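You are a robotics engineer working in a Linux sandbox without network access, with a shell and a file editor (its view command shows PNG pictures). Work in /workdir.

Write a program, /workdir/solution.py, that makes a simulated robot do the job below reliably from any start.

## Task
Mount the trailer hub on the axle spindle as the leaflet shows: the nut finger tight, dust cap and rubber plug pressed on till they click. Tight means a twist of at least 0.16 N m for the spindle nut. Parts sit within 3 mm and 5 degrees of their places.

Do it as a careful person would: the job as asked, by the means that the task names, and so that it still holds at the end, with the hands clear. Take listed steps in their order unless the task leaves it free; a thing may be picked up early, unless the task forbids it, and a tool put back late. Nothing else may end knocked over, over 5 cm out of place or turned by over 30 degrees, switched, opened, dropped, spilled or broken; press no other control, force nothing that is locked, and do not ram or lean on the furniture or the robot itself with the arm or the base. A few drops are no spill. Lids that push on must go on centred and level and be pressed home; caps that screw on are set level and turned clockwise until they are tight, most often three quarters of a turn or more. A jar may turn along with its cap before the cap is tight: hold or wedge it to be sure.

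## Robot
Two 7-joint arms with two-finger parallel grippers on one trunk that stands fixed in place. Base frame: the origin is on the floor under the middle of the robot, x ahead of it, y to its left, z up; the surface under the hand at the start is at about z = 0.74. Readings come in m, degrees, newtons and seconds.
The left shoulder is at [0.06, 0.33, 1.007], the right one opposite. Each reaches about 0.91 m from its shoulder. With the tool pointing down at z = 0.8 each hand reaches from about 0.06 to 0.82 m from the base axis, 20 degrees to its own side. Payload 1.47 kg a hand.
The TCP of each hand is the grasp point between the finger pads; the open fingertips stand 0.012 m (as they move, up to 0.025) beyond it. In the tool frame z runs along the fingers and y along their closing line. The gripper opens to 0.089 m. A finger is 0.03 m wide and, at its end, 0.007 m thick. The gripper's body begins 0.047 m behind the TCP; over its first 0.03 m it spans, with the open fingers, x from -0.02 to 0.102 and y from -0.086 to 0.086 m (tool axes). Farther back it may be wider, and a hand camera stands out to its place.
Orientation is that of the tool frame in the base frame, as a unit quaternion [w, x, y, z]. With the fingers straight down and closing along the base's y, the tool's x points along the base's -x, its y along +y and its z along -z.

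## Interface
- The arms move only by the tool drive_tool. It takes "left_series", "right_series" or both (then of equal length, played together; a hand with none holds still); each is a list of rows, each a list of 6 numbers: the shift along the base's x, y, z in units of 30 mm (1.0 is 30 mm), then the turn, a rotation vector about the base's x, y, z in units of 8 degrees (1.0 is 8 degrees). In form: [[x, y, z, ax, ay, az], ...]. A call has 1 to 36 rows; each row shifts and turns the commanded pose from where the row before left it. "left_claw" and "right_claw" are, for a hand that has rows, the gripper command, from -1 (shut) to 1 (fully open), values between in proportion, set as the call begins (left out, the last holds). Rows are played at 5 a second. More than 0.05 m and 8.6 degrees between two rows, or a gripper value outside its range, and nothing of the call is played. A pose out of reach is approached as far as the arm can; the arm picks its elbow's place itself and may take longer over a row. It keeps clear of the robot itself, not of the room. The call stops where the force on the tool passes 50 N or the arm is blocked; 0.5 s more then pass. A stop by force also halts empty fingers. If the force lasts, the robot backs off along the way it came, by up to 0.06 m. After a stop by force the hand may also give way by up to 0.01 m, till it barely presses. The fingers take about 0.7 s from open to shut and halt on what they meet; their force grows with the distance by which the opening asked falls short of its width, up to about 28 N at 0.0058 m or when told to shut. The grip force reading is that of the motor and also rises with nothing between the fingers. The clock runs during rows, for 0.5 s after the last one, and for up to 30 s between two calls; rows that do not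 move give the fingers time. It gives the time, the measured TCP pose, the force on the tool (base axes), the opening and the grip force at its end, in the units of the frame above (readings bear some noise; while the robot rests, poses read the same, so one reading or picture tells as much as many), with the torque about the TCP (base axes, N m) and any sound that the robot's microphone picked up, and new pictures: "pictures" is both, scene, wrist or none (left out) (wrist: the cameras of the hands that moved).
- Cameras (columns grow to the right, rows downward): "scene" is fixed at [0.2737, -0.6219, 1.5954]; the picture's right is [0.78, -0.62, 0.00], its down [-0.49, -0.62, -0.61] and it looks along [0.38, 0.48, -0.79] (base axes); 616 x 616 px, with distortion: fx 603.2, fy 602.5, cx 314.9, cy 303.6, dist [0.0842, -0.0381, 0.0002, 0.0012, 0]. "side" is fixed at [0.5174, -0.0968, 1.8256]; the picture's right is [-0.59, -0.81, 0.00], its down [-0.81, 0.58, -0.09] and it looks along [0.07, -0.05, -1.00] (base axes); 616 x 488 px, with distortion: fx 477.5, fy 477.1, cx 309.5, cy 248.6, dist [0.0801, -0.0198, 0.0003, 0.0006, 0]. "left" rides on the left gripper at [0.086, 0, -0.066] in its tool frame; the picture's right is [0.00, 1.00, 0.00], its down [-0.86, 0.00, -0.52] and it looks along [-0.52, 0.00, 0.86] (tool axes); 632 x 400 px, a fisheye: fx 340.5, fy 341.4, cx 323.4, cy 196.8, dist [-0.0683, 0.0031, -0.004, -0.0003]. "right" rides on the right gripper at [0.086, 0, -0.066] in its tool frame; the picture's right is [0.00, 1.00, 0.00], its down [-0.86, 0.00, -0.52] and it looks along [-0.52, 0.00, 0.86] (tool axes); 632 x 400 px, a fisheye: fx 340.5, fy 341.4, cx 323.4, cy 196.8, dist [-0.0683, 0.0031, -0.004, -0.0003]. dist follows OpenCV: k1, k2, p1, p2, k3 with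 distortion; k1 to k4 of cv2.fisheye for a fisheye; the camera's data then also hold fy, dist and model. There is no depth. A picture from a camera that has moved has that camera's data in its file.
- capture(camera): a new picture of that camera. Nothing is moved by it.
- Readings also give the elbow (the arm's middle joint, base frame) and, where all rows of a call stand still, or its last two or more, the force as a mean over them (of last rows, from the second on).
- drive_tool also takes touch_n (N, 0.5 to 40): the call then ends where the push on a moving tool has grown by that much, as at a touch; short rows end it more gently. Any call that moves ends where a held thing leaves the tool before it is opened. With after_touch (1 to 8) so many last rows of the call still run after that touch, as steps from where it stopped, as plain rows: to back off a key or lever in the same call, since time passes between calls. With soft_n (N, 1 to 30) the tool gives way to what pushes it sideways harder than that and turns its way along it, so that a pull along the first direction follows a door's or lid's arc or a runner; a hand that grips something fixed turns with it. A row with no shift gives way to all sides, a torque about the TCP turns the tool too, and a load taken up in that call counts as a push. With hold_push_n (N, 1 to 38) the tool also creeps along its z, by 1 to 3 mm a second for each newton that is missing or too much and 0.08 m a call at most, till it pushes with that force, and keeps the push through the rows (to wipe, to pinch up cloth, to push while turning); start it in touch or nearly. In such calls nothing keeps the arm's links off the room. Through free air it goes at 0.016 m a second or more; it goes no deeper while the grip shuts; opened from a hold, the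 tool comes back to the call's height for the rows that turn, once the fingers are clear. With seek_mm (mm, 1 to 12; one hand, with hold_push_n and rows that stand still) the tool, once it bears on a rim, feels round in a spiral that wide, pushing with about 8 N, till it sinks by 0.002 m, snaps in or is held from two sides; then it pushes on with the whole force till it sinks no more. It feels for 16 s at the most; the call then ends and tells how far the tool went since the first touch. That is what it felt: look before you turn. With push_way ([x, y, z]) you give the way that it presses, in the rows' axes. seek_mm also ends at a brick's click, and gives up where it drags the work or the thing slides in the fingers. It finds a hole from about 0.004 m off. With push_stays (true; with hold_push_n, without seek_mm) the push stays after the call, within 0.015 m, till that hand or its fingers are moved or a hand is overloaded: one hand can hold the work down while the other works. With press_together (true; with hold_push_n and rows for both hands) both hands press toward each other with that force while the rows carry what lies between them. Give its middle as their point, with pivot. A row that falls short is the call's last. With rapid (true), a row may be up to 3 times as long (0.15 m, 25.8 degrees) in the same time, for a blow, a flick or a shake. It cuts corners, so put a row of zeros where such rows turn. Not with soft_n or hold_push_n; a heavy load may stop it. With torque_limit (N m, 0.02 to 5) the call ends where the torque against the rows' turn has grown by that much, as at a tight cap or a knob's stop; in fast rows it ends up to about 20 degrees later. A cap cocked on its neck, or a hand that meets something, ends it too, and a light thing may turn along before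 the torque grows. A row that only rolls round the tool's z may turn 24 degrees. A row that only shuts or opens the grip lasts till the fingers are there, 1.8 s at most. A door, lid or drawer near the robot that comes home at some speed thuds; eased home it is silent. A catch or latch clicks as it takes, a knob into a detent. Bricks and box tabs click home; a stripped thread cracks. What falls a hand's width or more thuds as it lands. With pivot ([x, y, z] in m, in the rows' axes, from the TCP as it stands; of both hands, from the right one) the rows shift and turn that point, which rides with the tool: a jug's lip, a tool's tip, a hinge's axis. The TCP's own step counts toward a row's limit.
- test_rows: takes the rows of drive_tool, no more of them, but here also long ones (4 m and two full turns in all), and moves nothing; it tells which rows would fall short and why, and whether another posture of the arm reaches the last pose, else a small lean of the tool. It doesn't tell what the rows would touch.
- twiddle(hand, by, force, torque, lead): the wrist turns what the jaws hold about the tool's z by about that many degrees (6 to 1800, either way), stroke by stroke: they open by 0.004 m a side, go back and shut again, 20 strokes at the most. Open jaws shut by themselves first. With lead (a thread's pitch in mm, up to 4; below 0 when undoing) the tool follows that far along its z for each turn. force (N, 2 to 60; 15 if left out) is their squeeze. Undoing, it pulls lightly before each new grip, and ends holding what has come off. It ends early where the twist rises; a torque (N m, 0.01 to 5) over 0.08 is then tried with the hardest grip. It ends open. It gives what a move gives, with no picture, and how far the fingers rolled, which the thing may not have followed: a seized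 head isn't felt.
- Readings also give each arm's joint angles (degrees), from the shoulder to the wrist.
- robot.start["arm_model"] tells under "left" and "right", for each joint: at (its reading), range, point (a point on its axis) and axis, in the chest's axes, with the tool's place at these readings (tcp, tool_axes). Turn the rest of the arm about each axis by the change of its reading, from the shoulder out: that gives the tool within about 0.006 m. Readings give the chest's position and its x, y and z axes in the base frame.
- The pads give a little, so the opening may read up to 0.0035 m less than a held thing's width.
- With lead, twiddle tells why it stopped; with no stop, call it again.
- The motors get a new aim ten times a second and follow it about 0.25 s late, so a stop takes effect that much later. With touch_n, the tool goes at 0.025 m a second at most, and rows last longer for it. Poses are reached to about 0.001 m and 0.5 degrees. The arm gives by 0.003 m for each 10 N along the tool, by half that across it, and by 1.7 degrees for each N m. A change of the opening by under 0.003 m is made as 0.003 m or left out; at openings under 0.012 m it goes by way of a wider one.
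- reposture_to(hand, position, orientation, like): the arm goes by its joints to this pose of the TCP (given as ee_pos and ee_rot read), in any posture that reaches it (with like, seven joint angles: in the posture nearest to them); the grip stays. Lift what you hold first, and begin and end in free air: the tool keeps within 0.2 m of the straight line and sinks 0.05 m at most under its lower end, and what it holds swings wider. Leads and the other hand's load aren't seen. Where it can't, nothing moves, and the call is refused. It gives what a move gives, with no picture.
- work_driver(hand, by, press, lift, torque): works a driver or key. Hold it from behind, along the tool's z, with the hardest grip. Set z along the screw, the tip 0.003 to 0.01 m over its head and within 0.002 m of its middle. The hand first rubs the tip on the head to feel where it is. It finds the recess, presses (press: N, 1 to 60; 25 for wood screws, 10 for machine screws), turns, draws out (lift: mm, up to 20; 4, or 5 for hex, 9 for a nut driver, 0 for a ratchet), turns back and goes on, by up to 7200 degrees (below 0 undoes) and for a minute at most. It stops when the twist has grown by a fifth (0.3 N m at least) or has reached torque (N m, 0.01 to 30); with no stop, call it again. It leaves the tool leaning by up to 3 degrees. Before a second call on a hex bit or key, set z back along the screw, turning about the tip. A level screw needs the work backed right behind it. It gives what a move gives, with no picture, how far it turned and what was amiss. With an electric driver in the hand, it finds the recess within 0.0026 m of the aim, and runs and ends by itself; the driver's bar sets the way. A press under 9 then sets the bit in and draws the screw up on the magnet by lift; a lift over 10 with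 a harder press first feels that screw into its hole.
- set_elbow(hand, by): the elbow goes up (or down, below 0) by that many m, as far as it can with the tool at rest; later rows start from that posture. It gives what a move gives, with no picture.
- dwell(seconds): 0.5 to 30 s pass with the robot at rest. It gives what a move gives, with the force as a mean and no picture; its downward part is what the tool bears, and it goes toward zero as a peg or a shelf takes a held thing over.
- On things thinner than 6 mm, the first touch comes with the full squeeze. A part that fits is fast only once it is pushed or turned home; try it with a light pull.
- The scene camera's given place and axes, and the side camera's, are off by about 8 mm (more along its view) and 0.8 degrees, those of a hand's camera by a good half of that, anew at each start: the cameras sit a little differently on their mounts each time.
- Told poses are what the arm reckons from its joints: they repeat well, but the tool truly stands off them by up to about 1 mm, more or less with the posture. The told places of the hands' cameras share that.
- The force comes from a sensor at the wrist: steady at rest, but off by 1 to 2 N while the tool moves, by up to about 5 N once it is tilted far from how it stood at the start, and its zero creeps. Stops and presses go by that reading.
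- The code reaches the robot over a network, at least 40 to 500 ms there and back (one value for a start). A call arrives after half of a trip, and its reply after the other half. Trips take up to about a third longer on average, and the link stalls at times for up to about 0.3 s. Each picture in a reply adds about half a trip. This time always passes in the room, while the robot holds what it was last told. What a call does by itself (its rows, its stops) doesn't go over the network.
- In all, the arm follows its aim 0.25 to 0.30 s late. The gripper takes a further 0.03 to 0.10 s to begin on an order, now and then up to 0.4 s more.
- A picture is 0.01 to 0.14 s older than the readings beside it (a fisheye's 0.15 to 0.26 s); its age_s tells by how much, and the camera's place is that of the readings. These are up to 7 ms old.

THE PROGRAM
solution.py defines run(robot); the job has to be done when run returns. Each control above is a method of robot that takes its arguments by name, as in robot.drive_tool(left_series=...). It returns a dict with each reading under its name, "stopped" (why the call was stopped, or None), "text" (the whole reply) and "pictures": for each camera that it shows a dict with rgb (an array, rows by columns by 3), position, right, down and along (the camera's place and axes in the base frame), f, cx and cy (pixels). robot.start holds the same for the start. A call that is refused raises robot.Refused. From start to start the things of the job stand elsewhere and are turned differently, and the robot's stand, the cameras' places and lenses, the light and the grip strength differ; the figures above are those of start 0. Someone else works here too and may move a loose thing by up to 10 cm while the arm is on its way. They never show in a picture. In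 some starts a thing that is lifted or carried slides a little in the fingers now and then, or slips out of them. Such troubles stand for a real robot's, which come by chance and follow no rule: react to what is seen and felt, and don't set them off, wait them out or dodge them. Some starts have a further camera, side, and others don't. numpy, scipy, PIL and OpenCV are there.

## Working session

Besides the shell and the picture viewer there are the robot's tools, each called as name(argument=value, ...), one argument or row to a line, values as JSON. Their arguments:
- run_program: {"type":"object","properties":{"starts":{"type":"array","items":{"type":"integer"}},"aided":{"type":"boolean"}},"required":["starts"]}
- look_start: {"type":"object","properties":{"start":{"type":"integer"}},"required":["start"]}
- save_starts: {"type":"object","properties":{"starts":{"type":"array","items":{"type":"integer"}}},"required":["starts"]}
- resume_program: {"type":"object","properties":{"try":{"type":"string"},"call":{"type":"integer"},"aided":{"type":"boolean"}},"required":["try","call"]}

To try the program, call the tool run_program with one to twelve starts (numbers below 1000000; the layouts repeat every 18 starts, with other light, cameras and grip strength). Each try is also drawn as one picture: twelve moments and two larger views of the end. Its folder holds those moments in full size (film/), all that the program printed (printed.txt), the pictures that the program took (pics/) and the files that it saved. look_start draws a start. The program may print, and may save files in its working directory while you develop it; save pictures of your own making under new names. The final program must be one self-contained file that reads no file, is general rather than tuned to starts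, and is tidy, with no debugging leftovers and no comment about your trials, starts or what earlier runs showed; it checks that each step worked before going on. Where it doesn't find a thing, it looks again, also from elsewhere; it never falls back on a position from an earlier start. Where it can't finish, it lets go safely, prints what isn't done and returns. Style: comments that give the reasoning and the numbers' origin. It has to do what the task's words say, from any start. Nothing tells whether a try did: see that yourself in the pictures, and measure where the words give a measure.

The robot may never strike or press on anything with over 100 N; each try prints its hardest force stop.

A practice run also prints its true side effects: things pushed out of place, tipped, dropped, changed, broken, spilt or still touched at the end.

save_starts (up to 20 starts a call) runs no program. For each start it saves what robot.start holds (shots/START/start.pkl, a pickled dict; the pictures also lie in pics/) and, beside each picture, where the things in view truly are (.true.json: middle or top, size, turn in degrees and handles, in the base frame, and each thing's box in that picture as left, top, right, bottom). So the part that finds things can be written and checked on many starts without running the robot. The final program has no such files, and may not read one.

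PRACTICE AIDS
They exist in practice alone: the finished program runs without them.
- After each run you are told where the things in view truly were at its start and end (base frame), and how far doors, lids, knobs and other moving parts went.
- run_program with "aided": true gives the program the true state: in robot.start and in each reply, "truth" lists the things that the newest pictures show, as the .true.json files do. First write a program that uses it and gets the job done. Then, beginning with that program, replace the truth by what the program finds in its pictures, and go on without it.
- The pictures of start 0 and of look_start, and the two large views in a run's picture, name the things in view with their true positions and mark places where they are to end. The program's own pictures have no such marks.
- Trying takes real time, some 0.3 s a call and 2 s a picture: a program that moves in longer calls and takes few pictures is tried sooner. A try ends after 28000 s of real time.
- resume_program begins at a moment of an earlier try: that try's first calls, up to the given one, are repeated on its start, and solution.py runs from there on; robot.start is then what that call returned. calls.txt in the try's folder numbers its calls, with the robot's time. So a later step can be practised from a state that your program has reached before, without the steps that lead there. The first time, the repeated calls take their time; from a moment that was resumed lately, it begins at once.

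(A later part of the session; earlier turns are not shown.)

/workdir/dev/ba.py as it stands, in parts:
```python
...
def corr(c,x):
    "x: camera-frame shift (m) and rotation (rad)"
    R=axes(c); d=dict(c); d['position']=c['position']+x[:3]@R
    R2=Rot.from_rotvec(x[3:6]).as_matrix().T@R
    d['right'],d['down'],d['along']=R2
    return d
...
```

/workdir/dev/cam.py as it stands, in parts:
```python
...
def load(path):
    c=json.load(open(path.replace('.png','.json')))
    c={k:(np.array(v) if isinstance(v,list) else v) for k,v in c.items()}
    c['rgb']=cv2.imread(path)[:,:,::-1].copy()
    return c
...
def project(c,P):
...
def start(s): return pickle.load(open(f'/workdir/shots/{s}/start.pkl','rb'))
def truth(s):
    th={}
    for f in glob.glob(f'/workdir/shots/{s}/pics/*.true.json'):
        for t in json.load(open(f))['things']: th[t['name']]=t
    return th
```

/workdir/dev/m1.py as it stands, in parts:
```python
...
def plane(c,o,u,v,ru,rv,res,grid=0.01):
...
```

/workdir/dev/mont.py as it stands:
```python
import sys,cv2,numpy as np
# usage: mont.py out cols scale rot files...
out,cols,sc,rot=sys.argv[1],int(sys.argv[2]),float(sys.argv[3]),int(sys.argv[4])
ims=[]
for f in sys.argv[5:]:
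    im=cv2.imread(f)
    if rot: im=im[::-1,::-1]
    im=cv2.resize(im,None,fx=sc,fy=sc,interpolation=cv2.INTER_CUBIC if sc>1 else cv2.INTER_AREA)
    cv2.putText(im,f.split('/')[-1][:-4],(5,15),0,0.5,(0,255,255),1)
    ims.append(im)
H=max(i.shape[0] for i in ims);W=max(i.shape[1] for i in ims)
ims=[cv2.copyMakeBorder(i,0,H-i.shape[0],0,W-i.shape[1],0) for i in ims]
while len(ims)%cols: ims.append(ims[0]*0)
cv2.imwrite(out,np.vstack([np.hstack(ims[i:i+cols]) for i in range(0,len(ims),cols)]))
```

View /workdir/v/a.png

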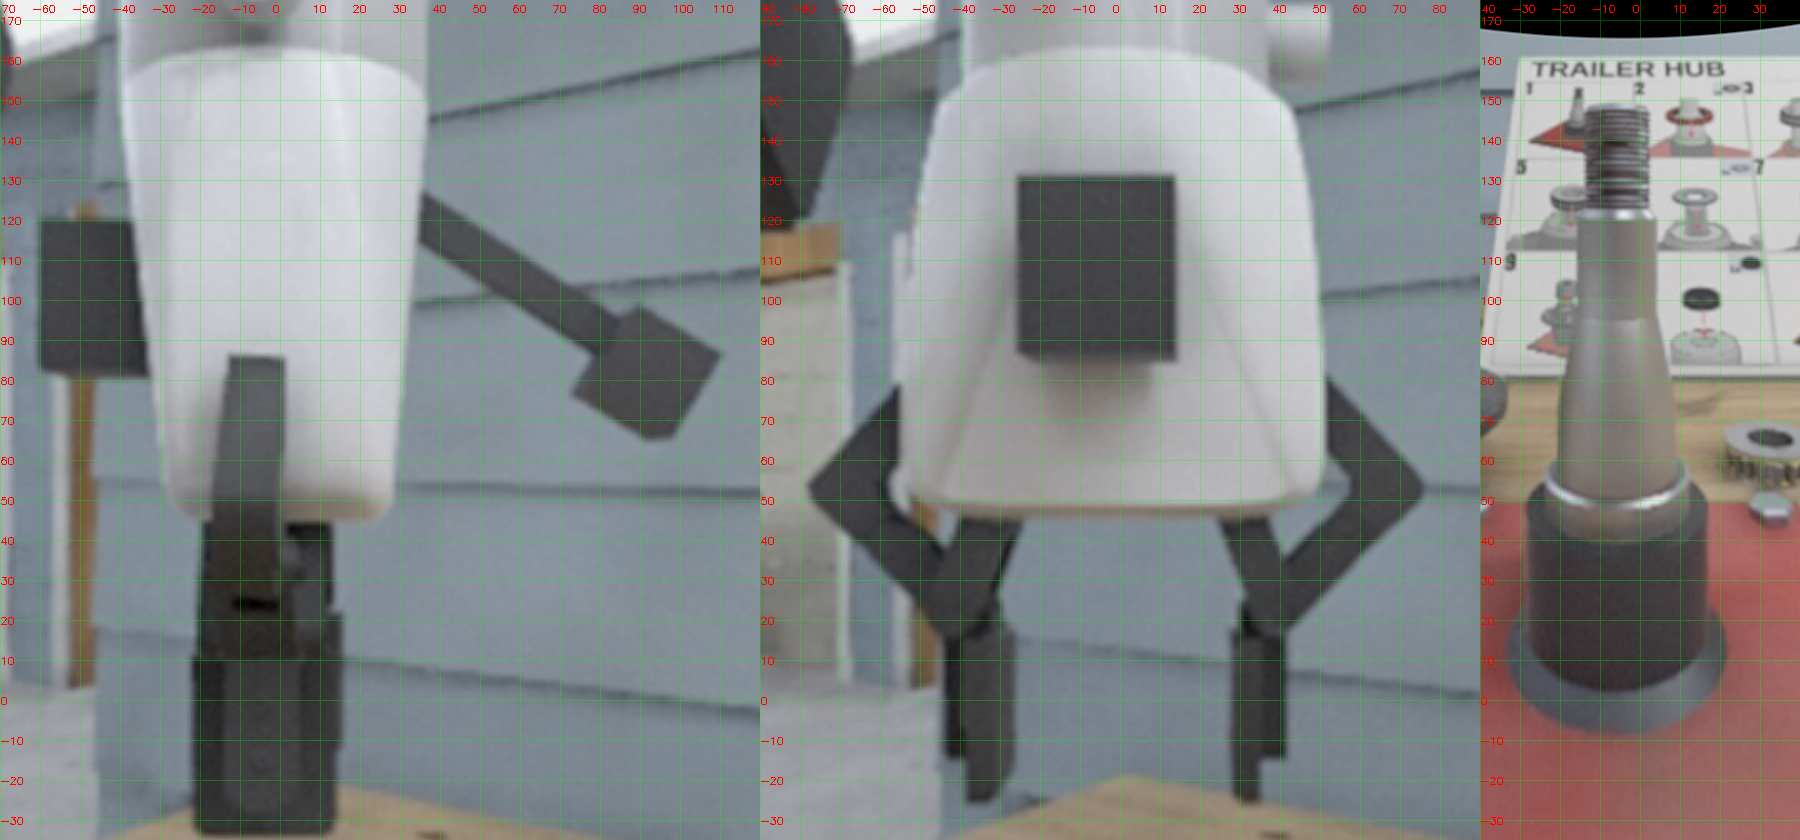

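View /workdir/v/b.png

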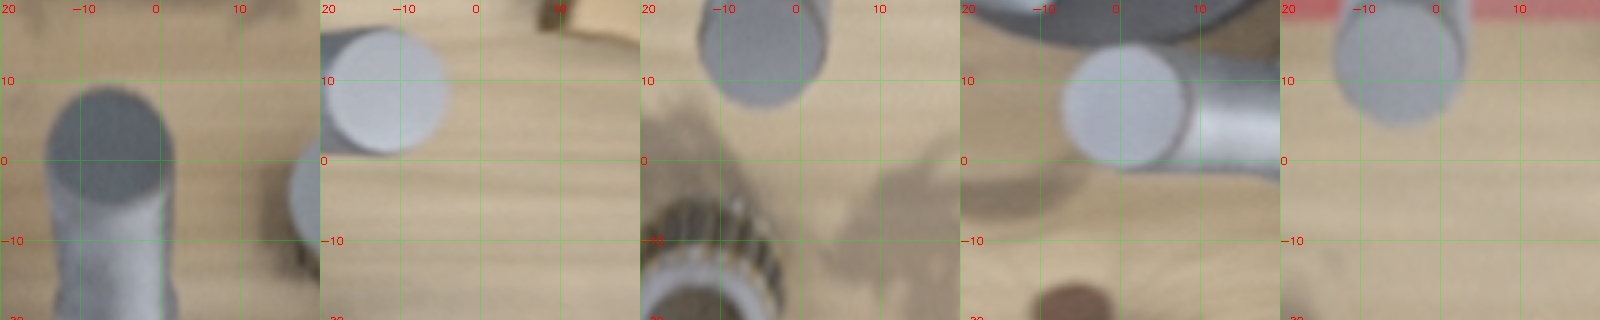

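```bash
cd /workdir/dev; cat > m2.py <<'EOF'
from m1 import *
D=dict(log)
cs=[corr(l['pictures']['right'],x) for t,l in log if t=='ring']
obs=[]
for c,(a,b) in zip(cs[:7:2],[(-6.4,1.7),(-11.3,8.7),(-4.7,14.3),(0.3,6.6)]):
    obs.append((c,project(c,np.array([0.602+b/1000,-0.0845-a/1000,0.896]))))
S=tri(obs); print(S)
c=corr(D['spindle']['pictures']['right'],x)
o=np.array([S[0],S[1],0.74]); v=o-c['position']; v[2]=0; v/=np.linalg.norm(v); u=np.cross(v,[0,0,1])
print(c['position'])
ims=[plane(c,o,u,np.array([0,0,1.]),(-0.035,0.035),(-0.01,0.16),0.0002,0.005)]
o=np.array([0.699,0.032,0.74]); v=o-c['position']; v[2]=0; v/=np.linalg.norm(v); u=np.cross(v,[0,0,1])
ims.append(plane(c,o,u,np.array([0,0,1.]),(-0.07,0.07),(-0.03,0.14),0.0002,0.01))
ims.append(plane(cs[7],np.r_[S[:2],0.748],np.array([0,-1.,0]),np.array([1.,0,0]),(-0.085,0.085),(-0.085,0.085),0.00025,0.01))
ims[-1]=cv2.copyMakeBorder(ims[-1],0,200,0,0,0)
cv2.imwrite('../v/a.png',np.hstack([i[:850] for i in ims]))
ims=[]
for f,p in [('012',(0.552,-0.434,0.748)),('016',(0.66,-0.295,0.764)),('020',(0.724,-0.15,0.755)),('024',(0.509,-0.186,0.781)),('028',(0.427,-0.189,0.751))]:
    c=corr(load(f'/workdir/runs/002_start0/pics/{f}_right.png'),x)
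    ims.append(plane(c,np.array(p),np.array([0,-1.,0]),np.array([1.,0,0]),(-0.035,0.035),(-0.04,0.035),0.0002,0.005))
cv2.imwrite('../v/b.png',np.hstack(ims))
EOF
python3 m2.py
```

```text
[ 0.61012599 -0.07846973  0.88923337]
[ 0.45989796 -0.08042308  0.86403328]
```

View /workdir/v/a.png

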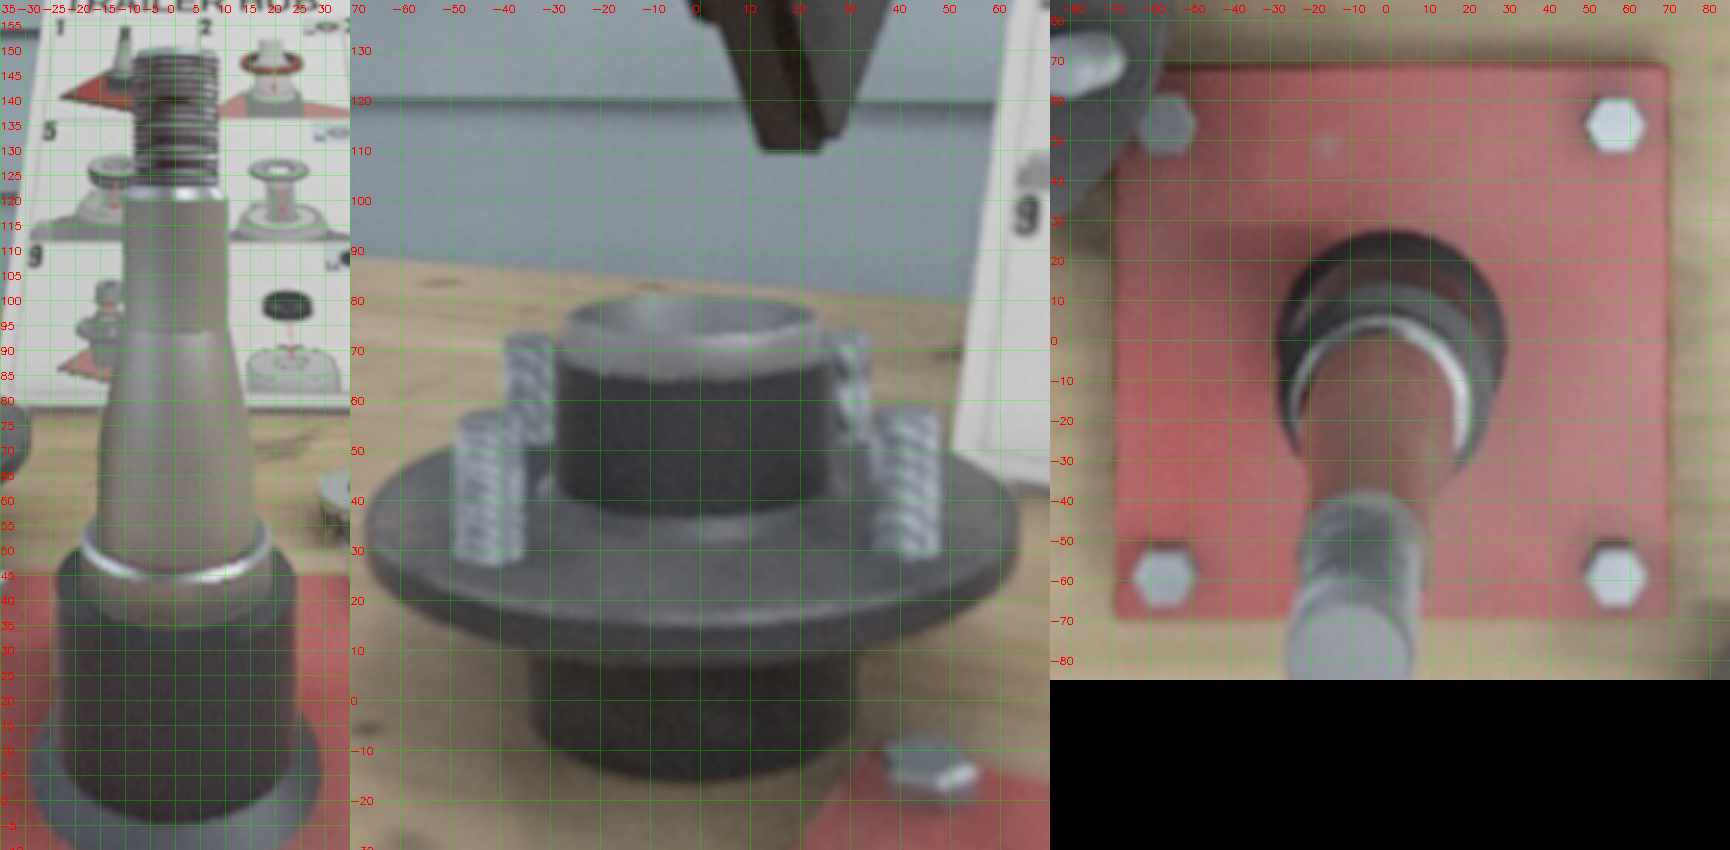

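View /workdir/v/b.png

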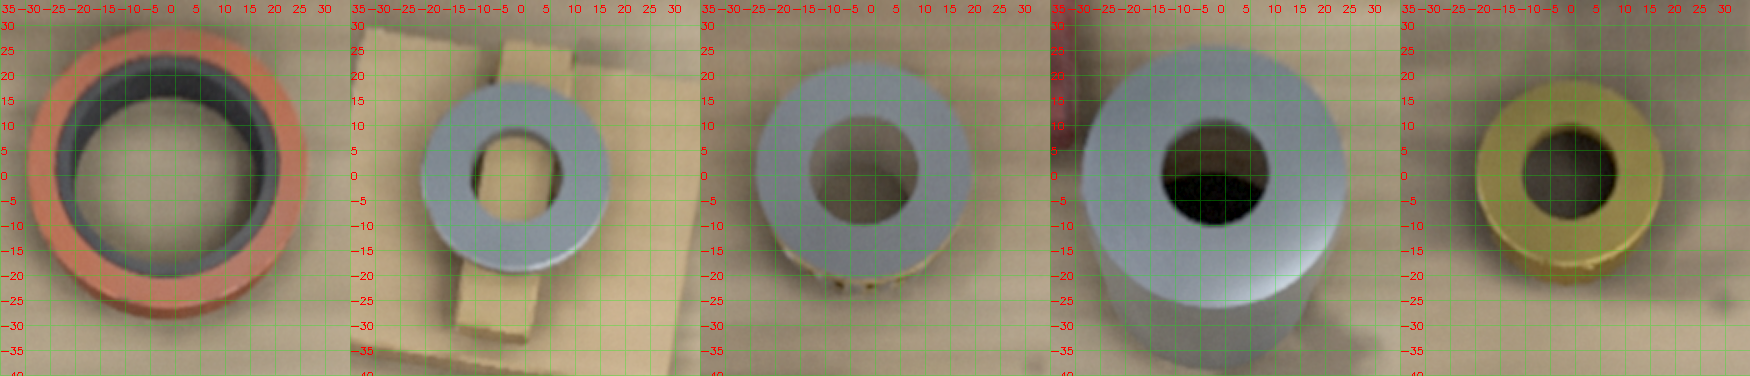

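```bash
cd /workdir/dev; cat > m3.py <<'EOF'
from cam import *
ims=[]
for s in range(18):
    P=start(s)['pictures']; T=truth(s)
    c=P['side']; res=0.004
    xs=np.arange(1.2,0.15,-res); ys=np.arange(0.85,-0.85,-res)
    G=np.stack(np.broadcast_arrays(xs[:,None],ys[None,:],0.748),-1); uv=project(c,G).astype(np.float32)
    im=cv2.remap(c['rgb'],uv[...,0],uv[...,1],cv2.INTER_LINEAR)
    f=im.astype(float)+1; red=((f[...,0]/f[...,1]>1.9)&(f[...,0]>70)).astype(np.uint8)
    red=cv2.morphologyEx(red,cv2.MORPH_CLOSE,np.ones((3,3)))
    n,lab,st,ce=cv2.connectedComponentsWithStats(red)
    ks=[k for k in range(1,n) if G[int(ce[k][1]),int(ce[k][0]),0]>0.35]; k=max(ks,key=lambda k:st[k,4])
    (u,v),wh,a=cv2.minAreaRect(np.argwhere(lab==k)[:,::-1].astype(np.float32))
    S=np.array([1.2-v*res,0.85-u*res]); dl=np.hypot(*(S-[0.06,0.33])); dr=np.hypot(*(S-[0.06,-0.33]))
    far={n[:9]:(round(np.hypot(t['centre'][0]-0.06,t['centre'][1]-0.33),2),round(np.hypot(t['centre'][0]-0.06,t['centre'][1]+0.33),2)) for n,t in T.items()}
    print(s,S.round(3),'yaw',round((-a+45)%90-45),'dl %.2f dr %.2f'%(dl,dr),{k:tuple(map(float,v)) for k,v in far.items() if min(v)>0.64},'cam',P['side']['position'])
    im=im[:,:,::-1].copy(); cv2.putText(im,str(s),(5,20),0,0.7,(0,255,255),2); ims.append(im)
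ims+= [ims[0]*0]*2
cv2.imwrite('../v/a.png',np.vstack([np.hstack(ims[i:i+4]) for i in range(0,20,4)]))
EOF
python3 m3.py
```

```text
0 [ 0.609 -0.054] yaw -11 dl 0.67 dr 0.61 {'trailer h': (0.71, 0.73), 'small bea': (0.82, 0.69)} cam [ 0.5174 -0.0968  1.8256]
1 [0.616 0.024] yaw 0 dl 0.63 dr 0.66 {'small bea': (0.82, 0.66)} cam [ 0.3894 -0.0306  1.8199]
2 [ 0.606 -0.032] yaw 0 dl 0.66 dr 0.62 {'dust cap': (0.85, 0.67), 'grease pl': (0.67, 0.78)} cam [ 0.3243 -0.1755  1.9026]
3 [0.608 0.018] yaw 0 dl 0.63 dr 0.65 {'large bea': (0.68, 0.89), 'nut retai': (0.82, 0.67)} cam [0.3514 0.1886 1.7762]
4 [ 0.608 -0.042] yaw 0 dl 0.66 dr 0.62 {'small bea': (0.86, 0.66)} cam [0.3661 0.274  1.8066]
5 [ 0.991 -0.06 ] yaw -24 dl 1.01 dr 0.97 {} cam [ 0.046  -0.3468  2.2103]
6 [ 0.602 -0.028] yaw 0 dl 0.65 dr 0.62 {'thrust wa': (0.8, 0.65)} cam [ 0.2846 -0.2233  1.8527]
7 [ 0.682 -0.088] yaw 0 dl 0.75 dr 0.67 {'trailer h': (0.7, 0.73), 'dust cap': (0.91, 0.7)} cam [ 0.3252 -0.006   1.8036]
8 [ 0.658 -0.002] yaw -6 dl 0.68 dr 0.68 {'large bea': (0.69, 0.98)} cam [0.3631 0.1515 1.8672]
9 [ 0.506 -0.078] yaw -5 dl 0.60 dr 0.51 {} cam [ 0.5039 -0.1388  2.3023]
10 [ 0.666 -0.003] yaw -19 dl 0.69 dr 0.69 {'grease se': (1.06, 0.74)} cam [0.3307 0.2223 1.8909]
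11 [0.616 0.01 ] yaw 0 dl 0.64 dr 0.65 {'grease se': (0.81, 0.65)} cam [0.3851 0.2026 1.8167]
12 [ 0.712 -0.152] yaw -11 dl 0.81 dr 0.68 {'trailer h': (0.79, 0.84), 'dust cap': (1.05, 0.69)} cam [0.6592 0.0096 1.9148]
13 [0.504 0.012] yaw 0 dl 0.55 dr 0.56 {} cam [0.1413 0.2102 1.7919]
14 [ 0.614 -0.028] yaw 0 dl 0.66 dr 0.63 {} cam [0.3958 0.1008 1.7892]
15 [0.512 0.008] yaw 0 dl 0.55 dr 0.56 {} cam [0.1176 0.1534 1.9222]
16 [ 0.604 -0.182] yaw 0 dl 0.75 dr 0.56 {'thrust wa': (0.97, 0.66), 'grease pl': (0.72, 0.68)} cam [0.5793 0.0347 1.8474]
17 [ 0.612 -0.148] yaw -10 dl 0.73 dr 0.58 {} cam [ 0.5002 -0.1919  1.871 ]
```

View /workdir/v/a.png

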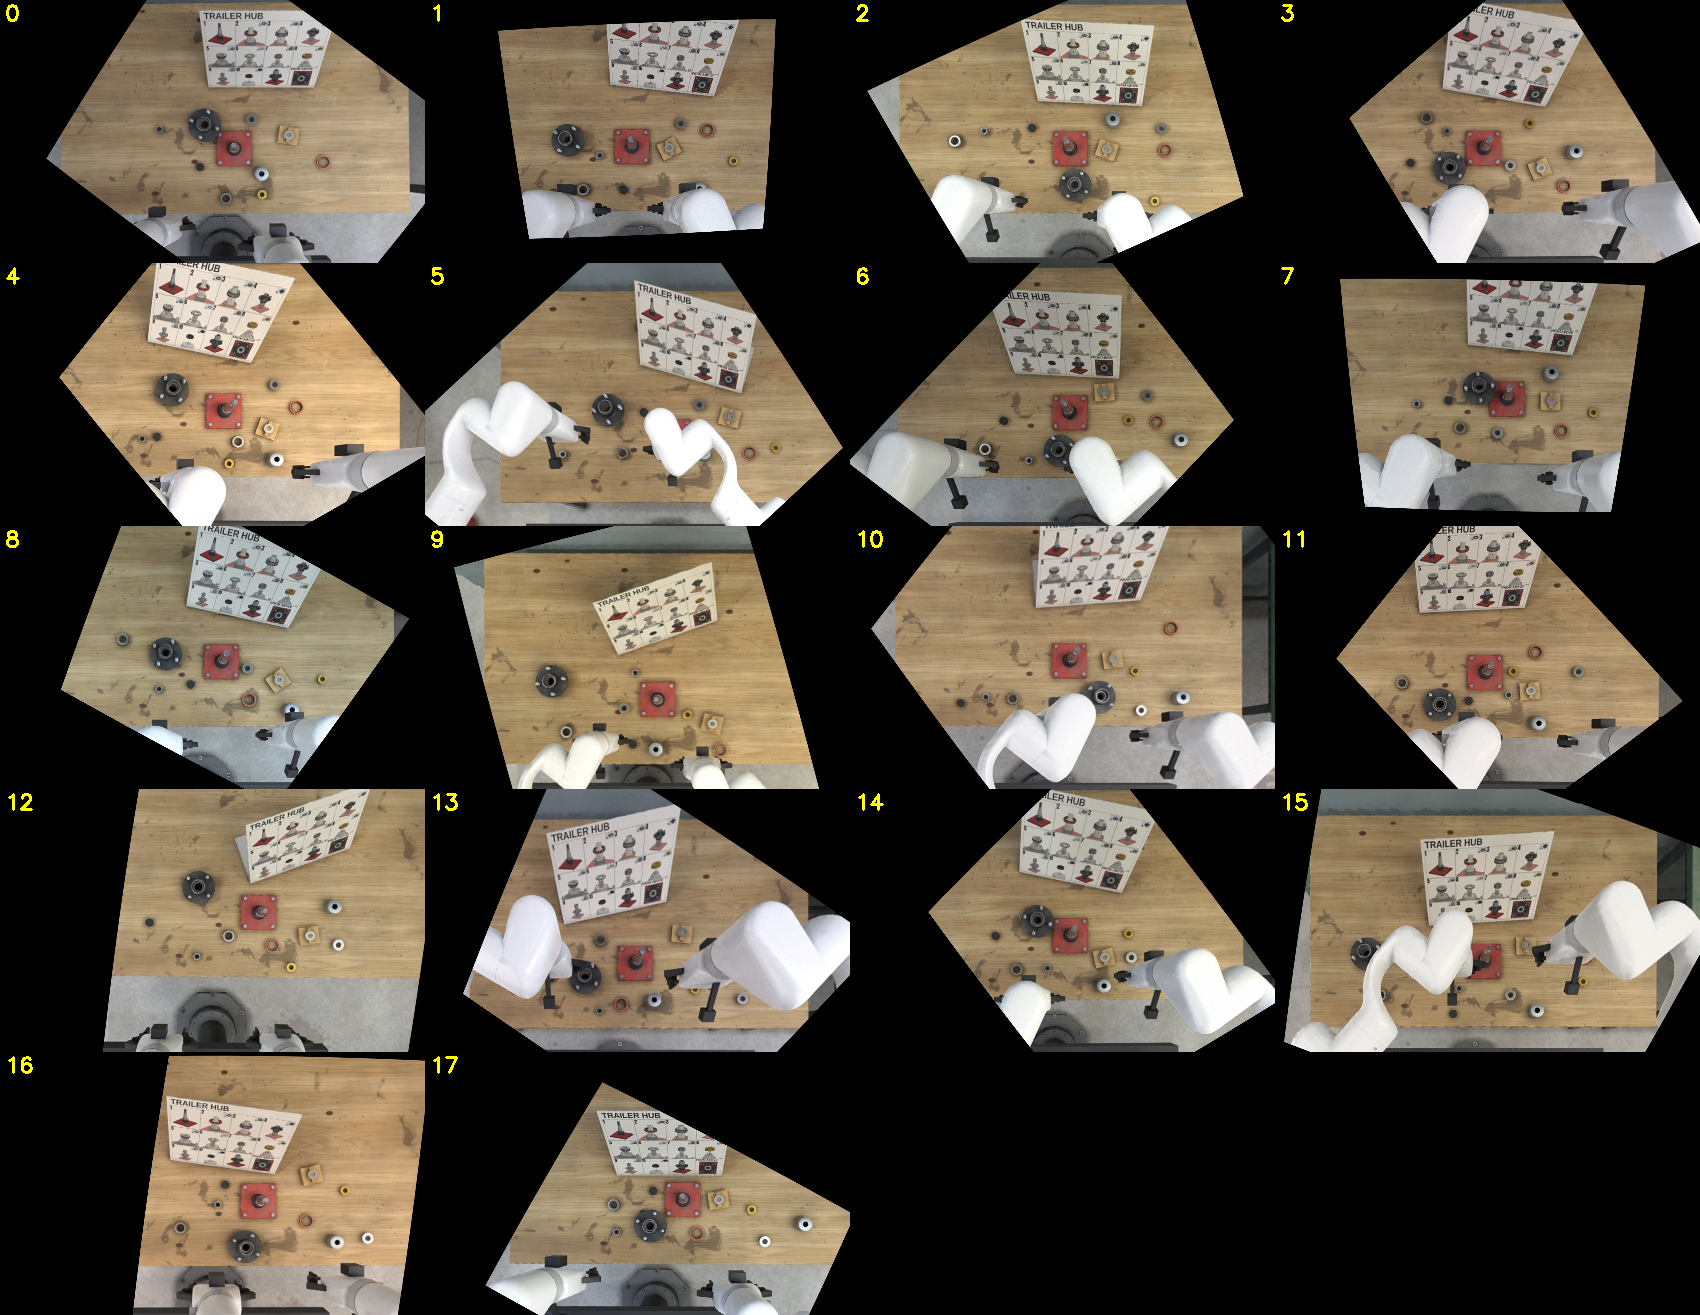

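```bash
cd /workdir; cat > dev/base.py <<'EOF'
import numpy as np, cv2, pickle
from scipy.spatial.transform import Rotation as Rot
def quat(q): return Rot.from_quat([q[1],q[2],q[3],q[0]])
DOWN=Rot.from_matrix(np.diag([-1.,1,-1]))
def down(yaw=0,pitch=0): return Rot.from_euler('z',yaw,degrees=True)*Rot.from_euler('y',-pitch,degrees=True)*DOWN
def tip(w): return 0.012+np.sqrt(0.055**2-(0.0355-(0.0889-w)/2)**2)-0.04204
def claw(w): return float(np.clip(2*w/0.0889-1,-1,1))
STD=('time_s','left_','right_','chest')
class R:
    def __init__(s,robot):
        s.robot=robot; s.last=dict(robot.start); s.cmd={h:s.pose(h) for h in ('left','right')}; s.log=[]
    def pose(s,h): return np.array(s.last[h+'_ee_pos']),quat(s.last[h+'_ee_rot'])
    def call(s,h,name,tag='',**kw):
        s.last={**s.last,'pictures':{},**getattr(s.robot,name)(**kw)}; s.show(h,tag)
        if s.last.get('pictures'): s.log.append((tag,dict(s.last)))
        if name!='drive_tool' or s.last['stopped'] or 'hold_push_n' in kw or 'soft_n' in kw or 'out of reach' in s.last['text']: s.cmd[h]=s.pose(h)
        return s.last
    def go(s,h,p=None,r=None,claw=None,step=0.04,still=0,tag='',**kw):
        p0,r0=s.cmd[h]
        p=p0 if p is None else np.array(p,float); r=r0 if r is None else r
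        dv=(r*r0.inv()).as_rotvec(degrees=True); dp=p-p0
        n=int(max(1,np.ceil(np.linalg.norm(dp)/step),np.ceil(np.linalg.norm(dv)/8)))
        rows=[list(map(float,np.r_[dp/n/0.03,dv/n/8]))]*n+[[0]*6]*still
        a={h+'_series':rows}
        if claw is not None: a[h+'_claw']=claw
        s.cmd[h]=(p,r)
        return s.call(h,'drive_tool',tag,**a,**kw)
    def show(s,h,tag=''):
        L=s.last
        print(tag,'t',L['time_s'],h[0],L[h+'_ee_pos'],'F',L[h+'_contact_force'],'M',L[h+'_moment'],'w',L[h+'_grip_width'],L[h+'_grasp_force'],L['stopped'],'|',' / '.join(l for l in L['text'].split('\n') if not l.startswith(STD) and 'joints allow' not in l))
EOF
cat dev/base.py > solution.py; cat >> solution.py <<'EOF'
S=np.array([0.6101,-0.0785]); Z=0.74
def run(robot):
    r=R(robot)
    T={t['name']:t for t in robot.start['truth']}
    def pick(h,name,w,foot,yaw,lift=0.95):
        c=np.array(T[name]['centre'][:2])
        r.go(h,[*c,lift-0.02],down(yaw),claw=claw(w+0.016))
        z=Z+foot+tip(w)
        r.go(h,[*c,z+0.02]); r.go(h,[*c,z],touch_n=5,step=0.005,pictures='wrist',tag='pre '+name)
        r.go(h,claw=-1,still=3,pictures='wrist',tag='grip '+name)
        r.go(h,[*c,lift-0.02],still=3,tag='lifted')
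    def over(h,z,yaw):
        r.go(h,[*S,z],down(yaw),still=2,pictures='wrist',tag='over')
    def leave(h,w):
        r.go(h,claw=claw(w+0.016),still=3,pictures='wrist',tag='open')
        p=r.cmd[h][0]; r.go(h,[p[0],p[1],0.95],still=2,pictures='wrist',tag='after')
    r.go('left',[0.38,0.3,1.1])
    for name,w in (('grease seal',0.056),('large bearing',0.054)):
        pick('right',name,w,0.001,-20,0.97)
        over('right',0.93,-20)
        r.go('right',[*S,0.83],touch_n=4,step=0.005,pictures='wrist',tag='down')
        r.go('right',r.cmd['right'][0]+[0,0,0.002])
        leave('right',w)
    r.go('right',[0.45,-0.35,1.05])
    r.go('left',[0.6,0.1,0.98])
    c=np.array(T['trailer hub']['centre'][:2]); w=0.055; yaw=-18
    r.go('left',[*c,0.88],down(yaw),claw=claw(0.075),pictures='wrist',tag='hub')
    z=Z+0.05+tip(w)
    r.go('left',[*c,z],touch_n=5,step=0.005,pictures='wrist',tag='pre hub')
    r.go('left',claw=-1,still=3,pictures='wrist',tag='grip hub')
    r.go('left',[*c,z+0.04],still=3,tag='lifted')
    r.go('left',[0.62,0.06,z+0.06]); r.go('left',[0.62,0.06,0.975])
    over('left',0.975,0)
    r.go('left',[*S,0.84],touch_n=6,step=0.005,pictures='wrist',tag='down')
    leave('left',0.06)
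    r.go('left',[0.45,0.25,1.05],pictures='scene')
    pickle.dump(r.log,open('log.pkl','wb'))
EOF
```

```text
(no output)
```

run_program(
  starts=[0],
  aided=true,
)

```text
start 0: the program ran to its end; ended at 90 s after 34 calls; force stops 0; side effects: none; picture: runs/005_start0/film.png
truly, at the start (base frame, m): grease seal middle [0.552, -0.434, 0.744], turned -68.0 degrees; large bearing middle [0.412, -0.046, 0.748], turned -76.0 degrees; trailer hub middle [0.699, 0.032, 0.778], turned -153.0 degrees; small bearing middle [0.724, -0.15, 0.747], turned -45.0 degrees; thrust washer middle [0.66, -0.295, 0.762], turned -99.0 degrees; nut retainer middle [0.427, -0.189, 0.745], turned 73.0 degrees; spindle nut middle [0.689, 0.216, 0.747], turned -44.0 degrees; dust cap middle [0.509, -0.186, 0.76], turned 91.0 degrees; grease plug middle [0.538, 0.057, 0.746], turned -69.0 degrees
truly, at the end (base frame, m): grease seal middle [0.61, -0.079, 0.789], turned -63.0 degrees; large bearing middle [0.61, -0.08, 0.802], turned -74.0 degrees; trailer hub middle [0.609, -0.079, 0.824], turned -135.0 degrees; small bearing middle [0.724, -0.15, 0.747], turned -45.0 degrees; thrust washer middle [0.66, -0.295, 0.762], turned -99.0 degrees; nut retainer middle [0.427, -0.189, 0.745], turned 73.0 degrees; spindle nut middle [0.689, 0.216, 0.747], turned -44.0 degrees; dust cap middle [0.509, -0.186, 0.76], turned 91.0 degrees; grease plug middle [0.538, 0.057, 0.746], turned -69.0 degrees; washer rest middle [0.66, -0.295, 0.75], turned -99.0 degrees
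as was asked; the commanded pose now lies on the row's line, as far along as the tool got | stopped in row 20 (right hand): the force on the tool changed by as much as was asked; the commanded pose now lies on the row's line, as far along as the tool got
 t 47.5 r [0.6104, -0.0781, 0.844] F [0.1, 0.2, -1.1] M [-0.03, 0.02, -0.01] w 0.0526 28.0 None | 
open t 49.4 r [0.6104, -0.0781, 0.844] F [0.1, 0.2, 0.2] M [-0.02, 0.02, -0.01] w 0.0695 0.1 None | 
after t 51.5 r [0.6102, -0.0781, 0.9506] F [-0.1, 0.0, 0.0] M [0.0, 0.0, 0.0] w 0.0695 0.0 None | 
 t 55.1 r [0.4503, -0.3497, 1.0496] F [0.0, 0.1, 0.1] M [-0.01, 0.01, 0.0] w 0.0695 0.1 None | 
 t 57.8 l [0.6003, 0.1004, 0.9799] F [-0.1, -0.1, 0.0] M [0.01, -0.02, 0.0] w 0.0889 0.0 None | 
hub t 59.5 l [0.6991, 0.0318, 0.8828] F [0.0, 0.2, 1.6] M [-0.05, -0.01, 0.0] w 0.0749 0.2 None | 
pre hub t 63.6 l [0.699, 0.032, 0.8153] F [-0.2, 0.1, 0.6] M [0.06, -0.01, 0.02] w 0.0749 0.2 stopped in row 14 (left hand): the force on the tool changed by as much as was asked; the commanded pose now lies on the row's line, as far along as the tool got | stopped in row 14 (left hand): the force on the tool changed by as much as was asked; the commanded pose now lies on the row's line, as far along as the tool got
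grip hub t 65.8 l [0.6997, 0.0322, 0.8187] F [1.4, 0.3, 3.1] M [-0.01, 0.01, -0.07] w 0.054 27.7 None | 
lifted t 68.6 l [0.6986, 0.0325, 0.8514] F [-0.5, 0.2, -16.6] M [-0.01, -0.08, -0.01] w 0.054 27.6 None | 
 t 70.9 l [0.6197, 0.0602, 0.8697] F [-0.2, -0.3, -16.2] M [0.05, -0.04, 0.0] w 0.054 27.8 None | 
 t 73.2 l [0.6202, 0.06, 0.9749] F [-0.4, -0.2, -16.2] M [0.03, -0.08, -0.01] w 0.054 27.5 None | 
over t 75.7 l [0.611, -0.0795, 0.975] F [0.1, 0.2, -16.7] M [-0.04, -0.03, 0.0] w 0.054 28.1 None | 
down t 81.7 l [0.6105, -0.0789, 0.8645] F [-0.7, 0.0, -12.4] M [-0.02, -0.15, 0.0] w 0.054 27.8 stopped in row 25 (left hand): the force on the tool changed by as much as was asked; the commanded pose now lies on the row's line, as far along as the tool got | stopped in row 25 (left hand): the force on the tool changed by as much as was asked; the commanded pose now lies on the row's line, as far along as the tool got
open t 83.7 l [0.6107, -0.0789, 0.8656] F [0.2, 0.2, 2.1] M [0.03, -0.07, 0.02] w 0.0756 0.0 None | 
after t 86.6 l [0.6096, -0.0787, 0.9465] F [-0.4, -0.1, -0.3] M [0.02, -0.05, 0.0] w 0.076 0.1 None | 
 t 89.9 l [0.4485, 0.2506, 1.0463] F [-0.4, -0.2, -0.1] M [0.03, -0.06, 0.0] w 0.076 0.0 None |
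```

```bash
cd /workdir; cat > dev/pr.sh <<'EOF'
#!/bin/bash
sed -e 's/the force on the tool changed by as much as was asked; the commanded pose now lies on the row.s line, as far along as the tool got/TOUCH/g' -e 's/| stopped in row [0-9]* ([a-z]* hand): TOUCH//' "$@"
EOF
chmod +x dev/pr.sh; dev/pr.sh runs/005_start0/printed.txt | head -22;  P=runs/005_start0/pics; python3 dev/mont.py v/a.png 4 0.72 1 $(ls $P/*.png | sed -n '5,30p' | grep -v scene)
```

```text
 t 2.0 l [0.3801, 0.3002, 1.0996] F [-0.1, 0.0, 0.1] M [0.0, -0.02, -0.01] w 0.0889 0.0 None | 
 t 5.0 r [0.552, -0.4342, 0.9494] F [0.2, 0.2, 0.1] M [-0.01, 0.04, 0.0] w 0.072 0.1 None | 
 t 7.1 r [0.5519, -0.4343, 0.7822] F [0.1, 0.1, 0.0] M [-0.01, 0.02, -0.01] w 0.072 0.0 None | 
pre grease seal t 8.9 r [0.5524, -0.4343, 0.7624] F [-0.1, 0.0, -0.3] M [0.0, -0.01, 0.0] w 0.072 0.0 None | 
grip grease seal t 11.8 r [0.5523, -0.4349, 0.7649] F [-3.9, 0.6, 7.4] M [0.01, -0.04, -0.01] w 0.0284 25.9 None | 
lifted t 14.4 r [0.5519, -0.4346, 0.9504] F [0.0, 0.2, -0.2] M [-0.02, 0.01, -0.01] w 0.0284 26.2 None | 
over t 17.7 r [0.6099, -0.078, 0.9299] F [0.0, 0.0, -0.2] M [0.0, 0.02, 0.0] w 0.0284 25.7 None | 
down t 22.8 r [0.6103, -0.0785, 0.8421] F [-0.7, -0.3, 0.4] M [0.03, -0.05, 0.0] w 0.054 28.0 stopped in row 20 (right hand): TOUCH 
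 t 24.0 r [0.6105, -0.0783, 0.8446] F [0.0, 0.0, -0.2] M [0.0, 0.02, -0.01] w 0.054 28.1 None | 
open t 25.9 r [0.6105, -0.0784, 0.8444] F [0.0, 0.1, -0.1] M [-0.01, 0.02, -0.01] w 0.0724 0.0 None | 
after t 27.9 r [0.6098, -0.0785, 0.9504] F [0.1, -0.2, 0.0] M [0.05, 0.02, 0.0] w 0.0724 0.1 None | 
 t 30.2 r [0.4117, -0.0465, 0.9497] F [-0.2, -0.3, 0.0] M [0.05, 0.0, 0.0] w 0.0691 0.1 None | 
 t 32.0 r [0.4117, -0.046, 0.7829] F [0.2, -0.1, 0.0] M [0.03, 0.02, 0.0] w 0.0691 0.1 None | 
pre large bearing t 33.9 r [0.4124, -0.0457, 0.7631] F [0.0, 0.0, 0.2] M [0.0, 0.01, 0.0] w 0.0691 0.1 None | 
grip large bearing t 36.0 r [0.4124, -0.0456, 0.7634] F [0.1, 0.0, 0.2] M [0.02, 0.0, -0.01] w 0.0526 28.3 None | 
lifted t 38.6 r [0.4125, -0.0458, 0.9506] F [0.0, 0.0, -1.1] M [-0.01, 0.0, 0.0] w 0.0526 27.5 None | 
over t 41.1 r [0.6108, -0.0788, 0.9302] F [0.1, 0.0, -1.0] M [0.01, 0.02, 0.0] w 0.0526 28.4 None | 
down t 46.3 r [0.6101, -0.0782, 0.8425] F [-0.6, -0.2, 0.2] M [-0.01, -0.01, -0.02] w 0.0526 27.6 stopped in row 20 (right hand): TOUCH 
 t 47.5 r [0.6104, -0.0781, 0.844] F [0.1, 0.2, -1.1] M [-0.03, 0.02, -0.01] w 0.0526 28.0 None | 
open t 49.4 r [0.6104, -0.0781, 0.844] F [0.1, 0.2, 0.2] M [-0.02, 0.02, -0.01] w 0.0695 0.1 None | 
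after t 51.5 r [0.6102, -0.0781, 0.9506] F [-0.1, 0.0, 0.0] M [0.0, 0.0, 0.0] w 0.0695 0.0 None | 
 t 55.1 r [0.4503, -0.3497, 1.0496] F [0.0, 0.1, 0.1] M [-0.01, 0.01, 0.0] w 0.0695 0.1 None | 
```

View /workdir/v/a.png

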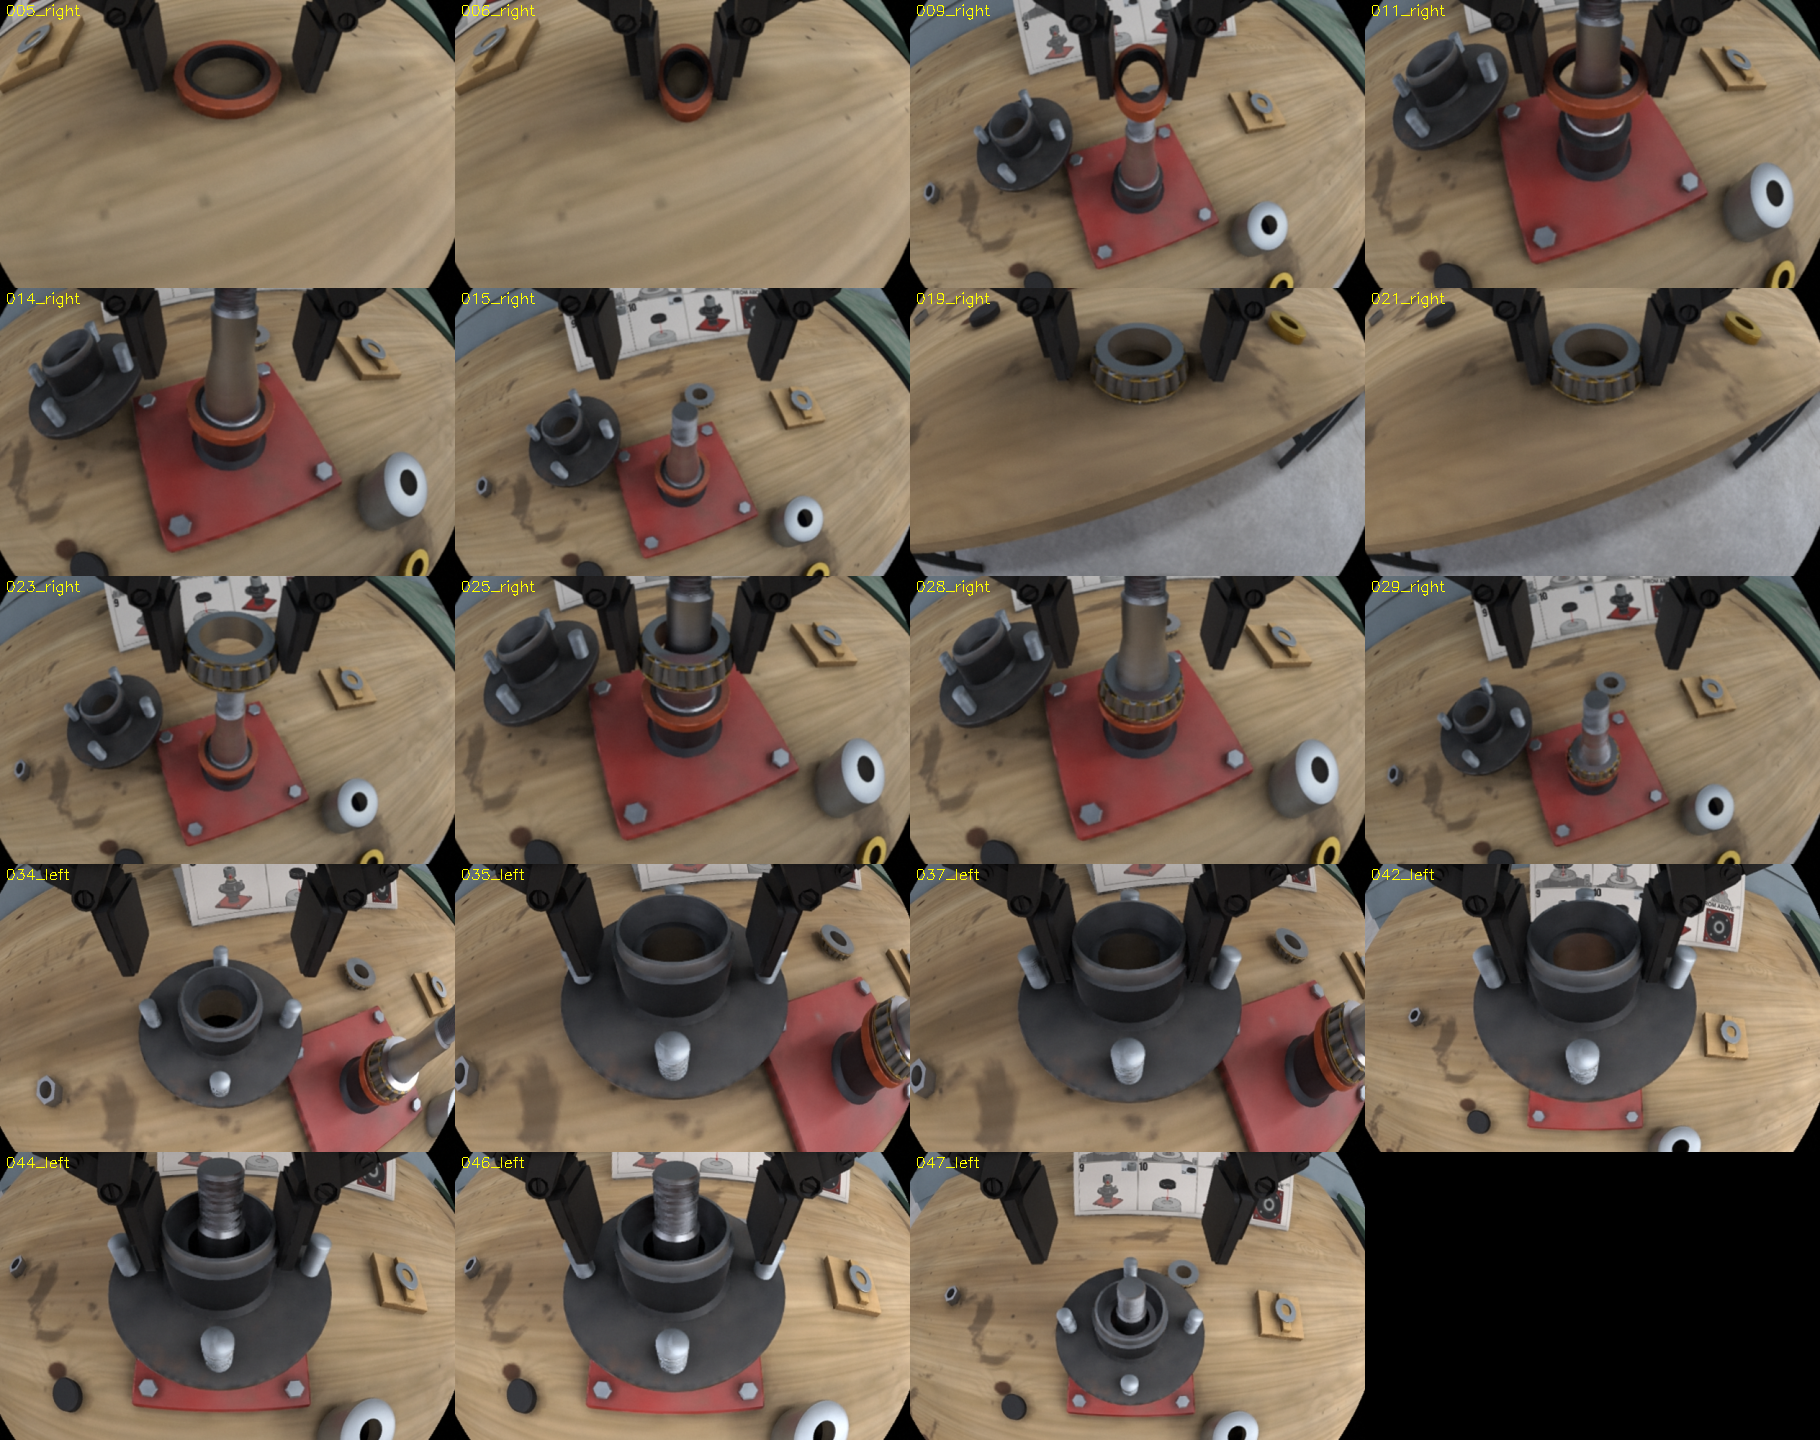

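```bash
cd /workdir; cat dev/base.py > solution.py; cat >> solution.py <<'EOF'
S=np.array([0.6101,-0.0785]); Z=0.74
T={'small bearing':(0.724,-0.15),'thrust washer':(0.66,-0.295),'spindle nut':(0.689,0.216)}
def run(robot):
    r=R(robot)
    def pick(h,name,w,foot,yaw,lift=0.95):
        c=np.array(T[name])
        r.go(h,[*c,lift-0.02],down(yaw),claw=claw(w+0.016))
        z=Z+foot+tip(w)
        r.go(h,[*c,z+0.02]); r.go(h,[*c,z],touch_n=5,step=0.005,pictures='wrist',tag='pre '+name)
        r.go(h,claw=-1,still=3,pictures='wrist',tag='grip '+name)
        r.go(h,[*c,lift-0.02],still=3,tag='lifted')
    def over(h,z,yaw):
        r.go(h,[*S,z],down(yaw),still=2,pictures='wrist',tag='over')
    def leave(h,w):
        r.go(h,claw=claw(w+0.016),still=3,tag='open')
        p=r.cmd[h][0]; r.go(h,[p[0],p[1],0.95],still=2,pictures='wrist',tag='after')
    pick('right','small bearing',0.045,0.008,-45)
    over('right',0.918,-20)
    r.go('right',[*S,0.86],touch_n=4,step=0.004,pictures='wrist',tag='down')
    leave('right',0.045)
    pick('right','thrust washer',0.038,0.0205,-9)
    over('right',0.92,-20)
    r.go('right',[*S,0.87],touch_n=4,step=0.004,pictures='wrist',tag='down')
    leave('right',0.038)
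    r.go('right',[0.45,-0.35,1.05])
    pick('left','spindle nut',0.027,0.004,46)
    over('left',0.916,60)
    r.go('left',[*S,0.87],touch_n=4,step=0.002,pictures='wrist',tag='down')
    for k in range(3):
        r.call('left','twiddle',tag='twiddle',hand='left',by=720,force=20,torque=0.25,lead=1.5)
        r.go('left',still=1,pictures='wrist',tag='tw')
    pickle.dump(r.log,open('log.pkl','wb'))
EOF
```

```text
(no output)
```

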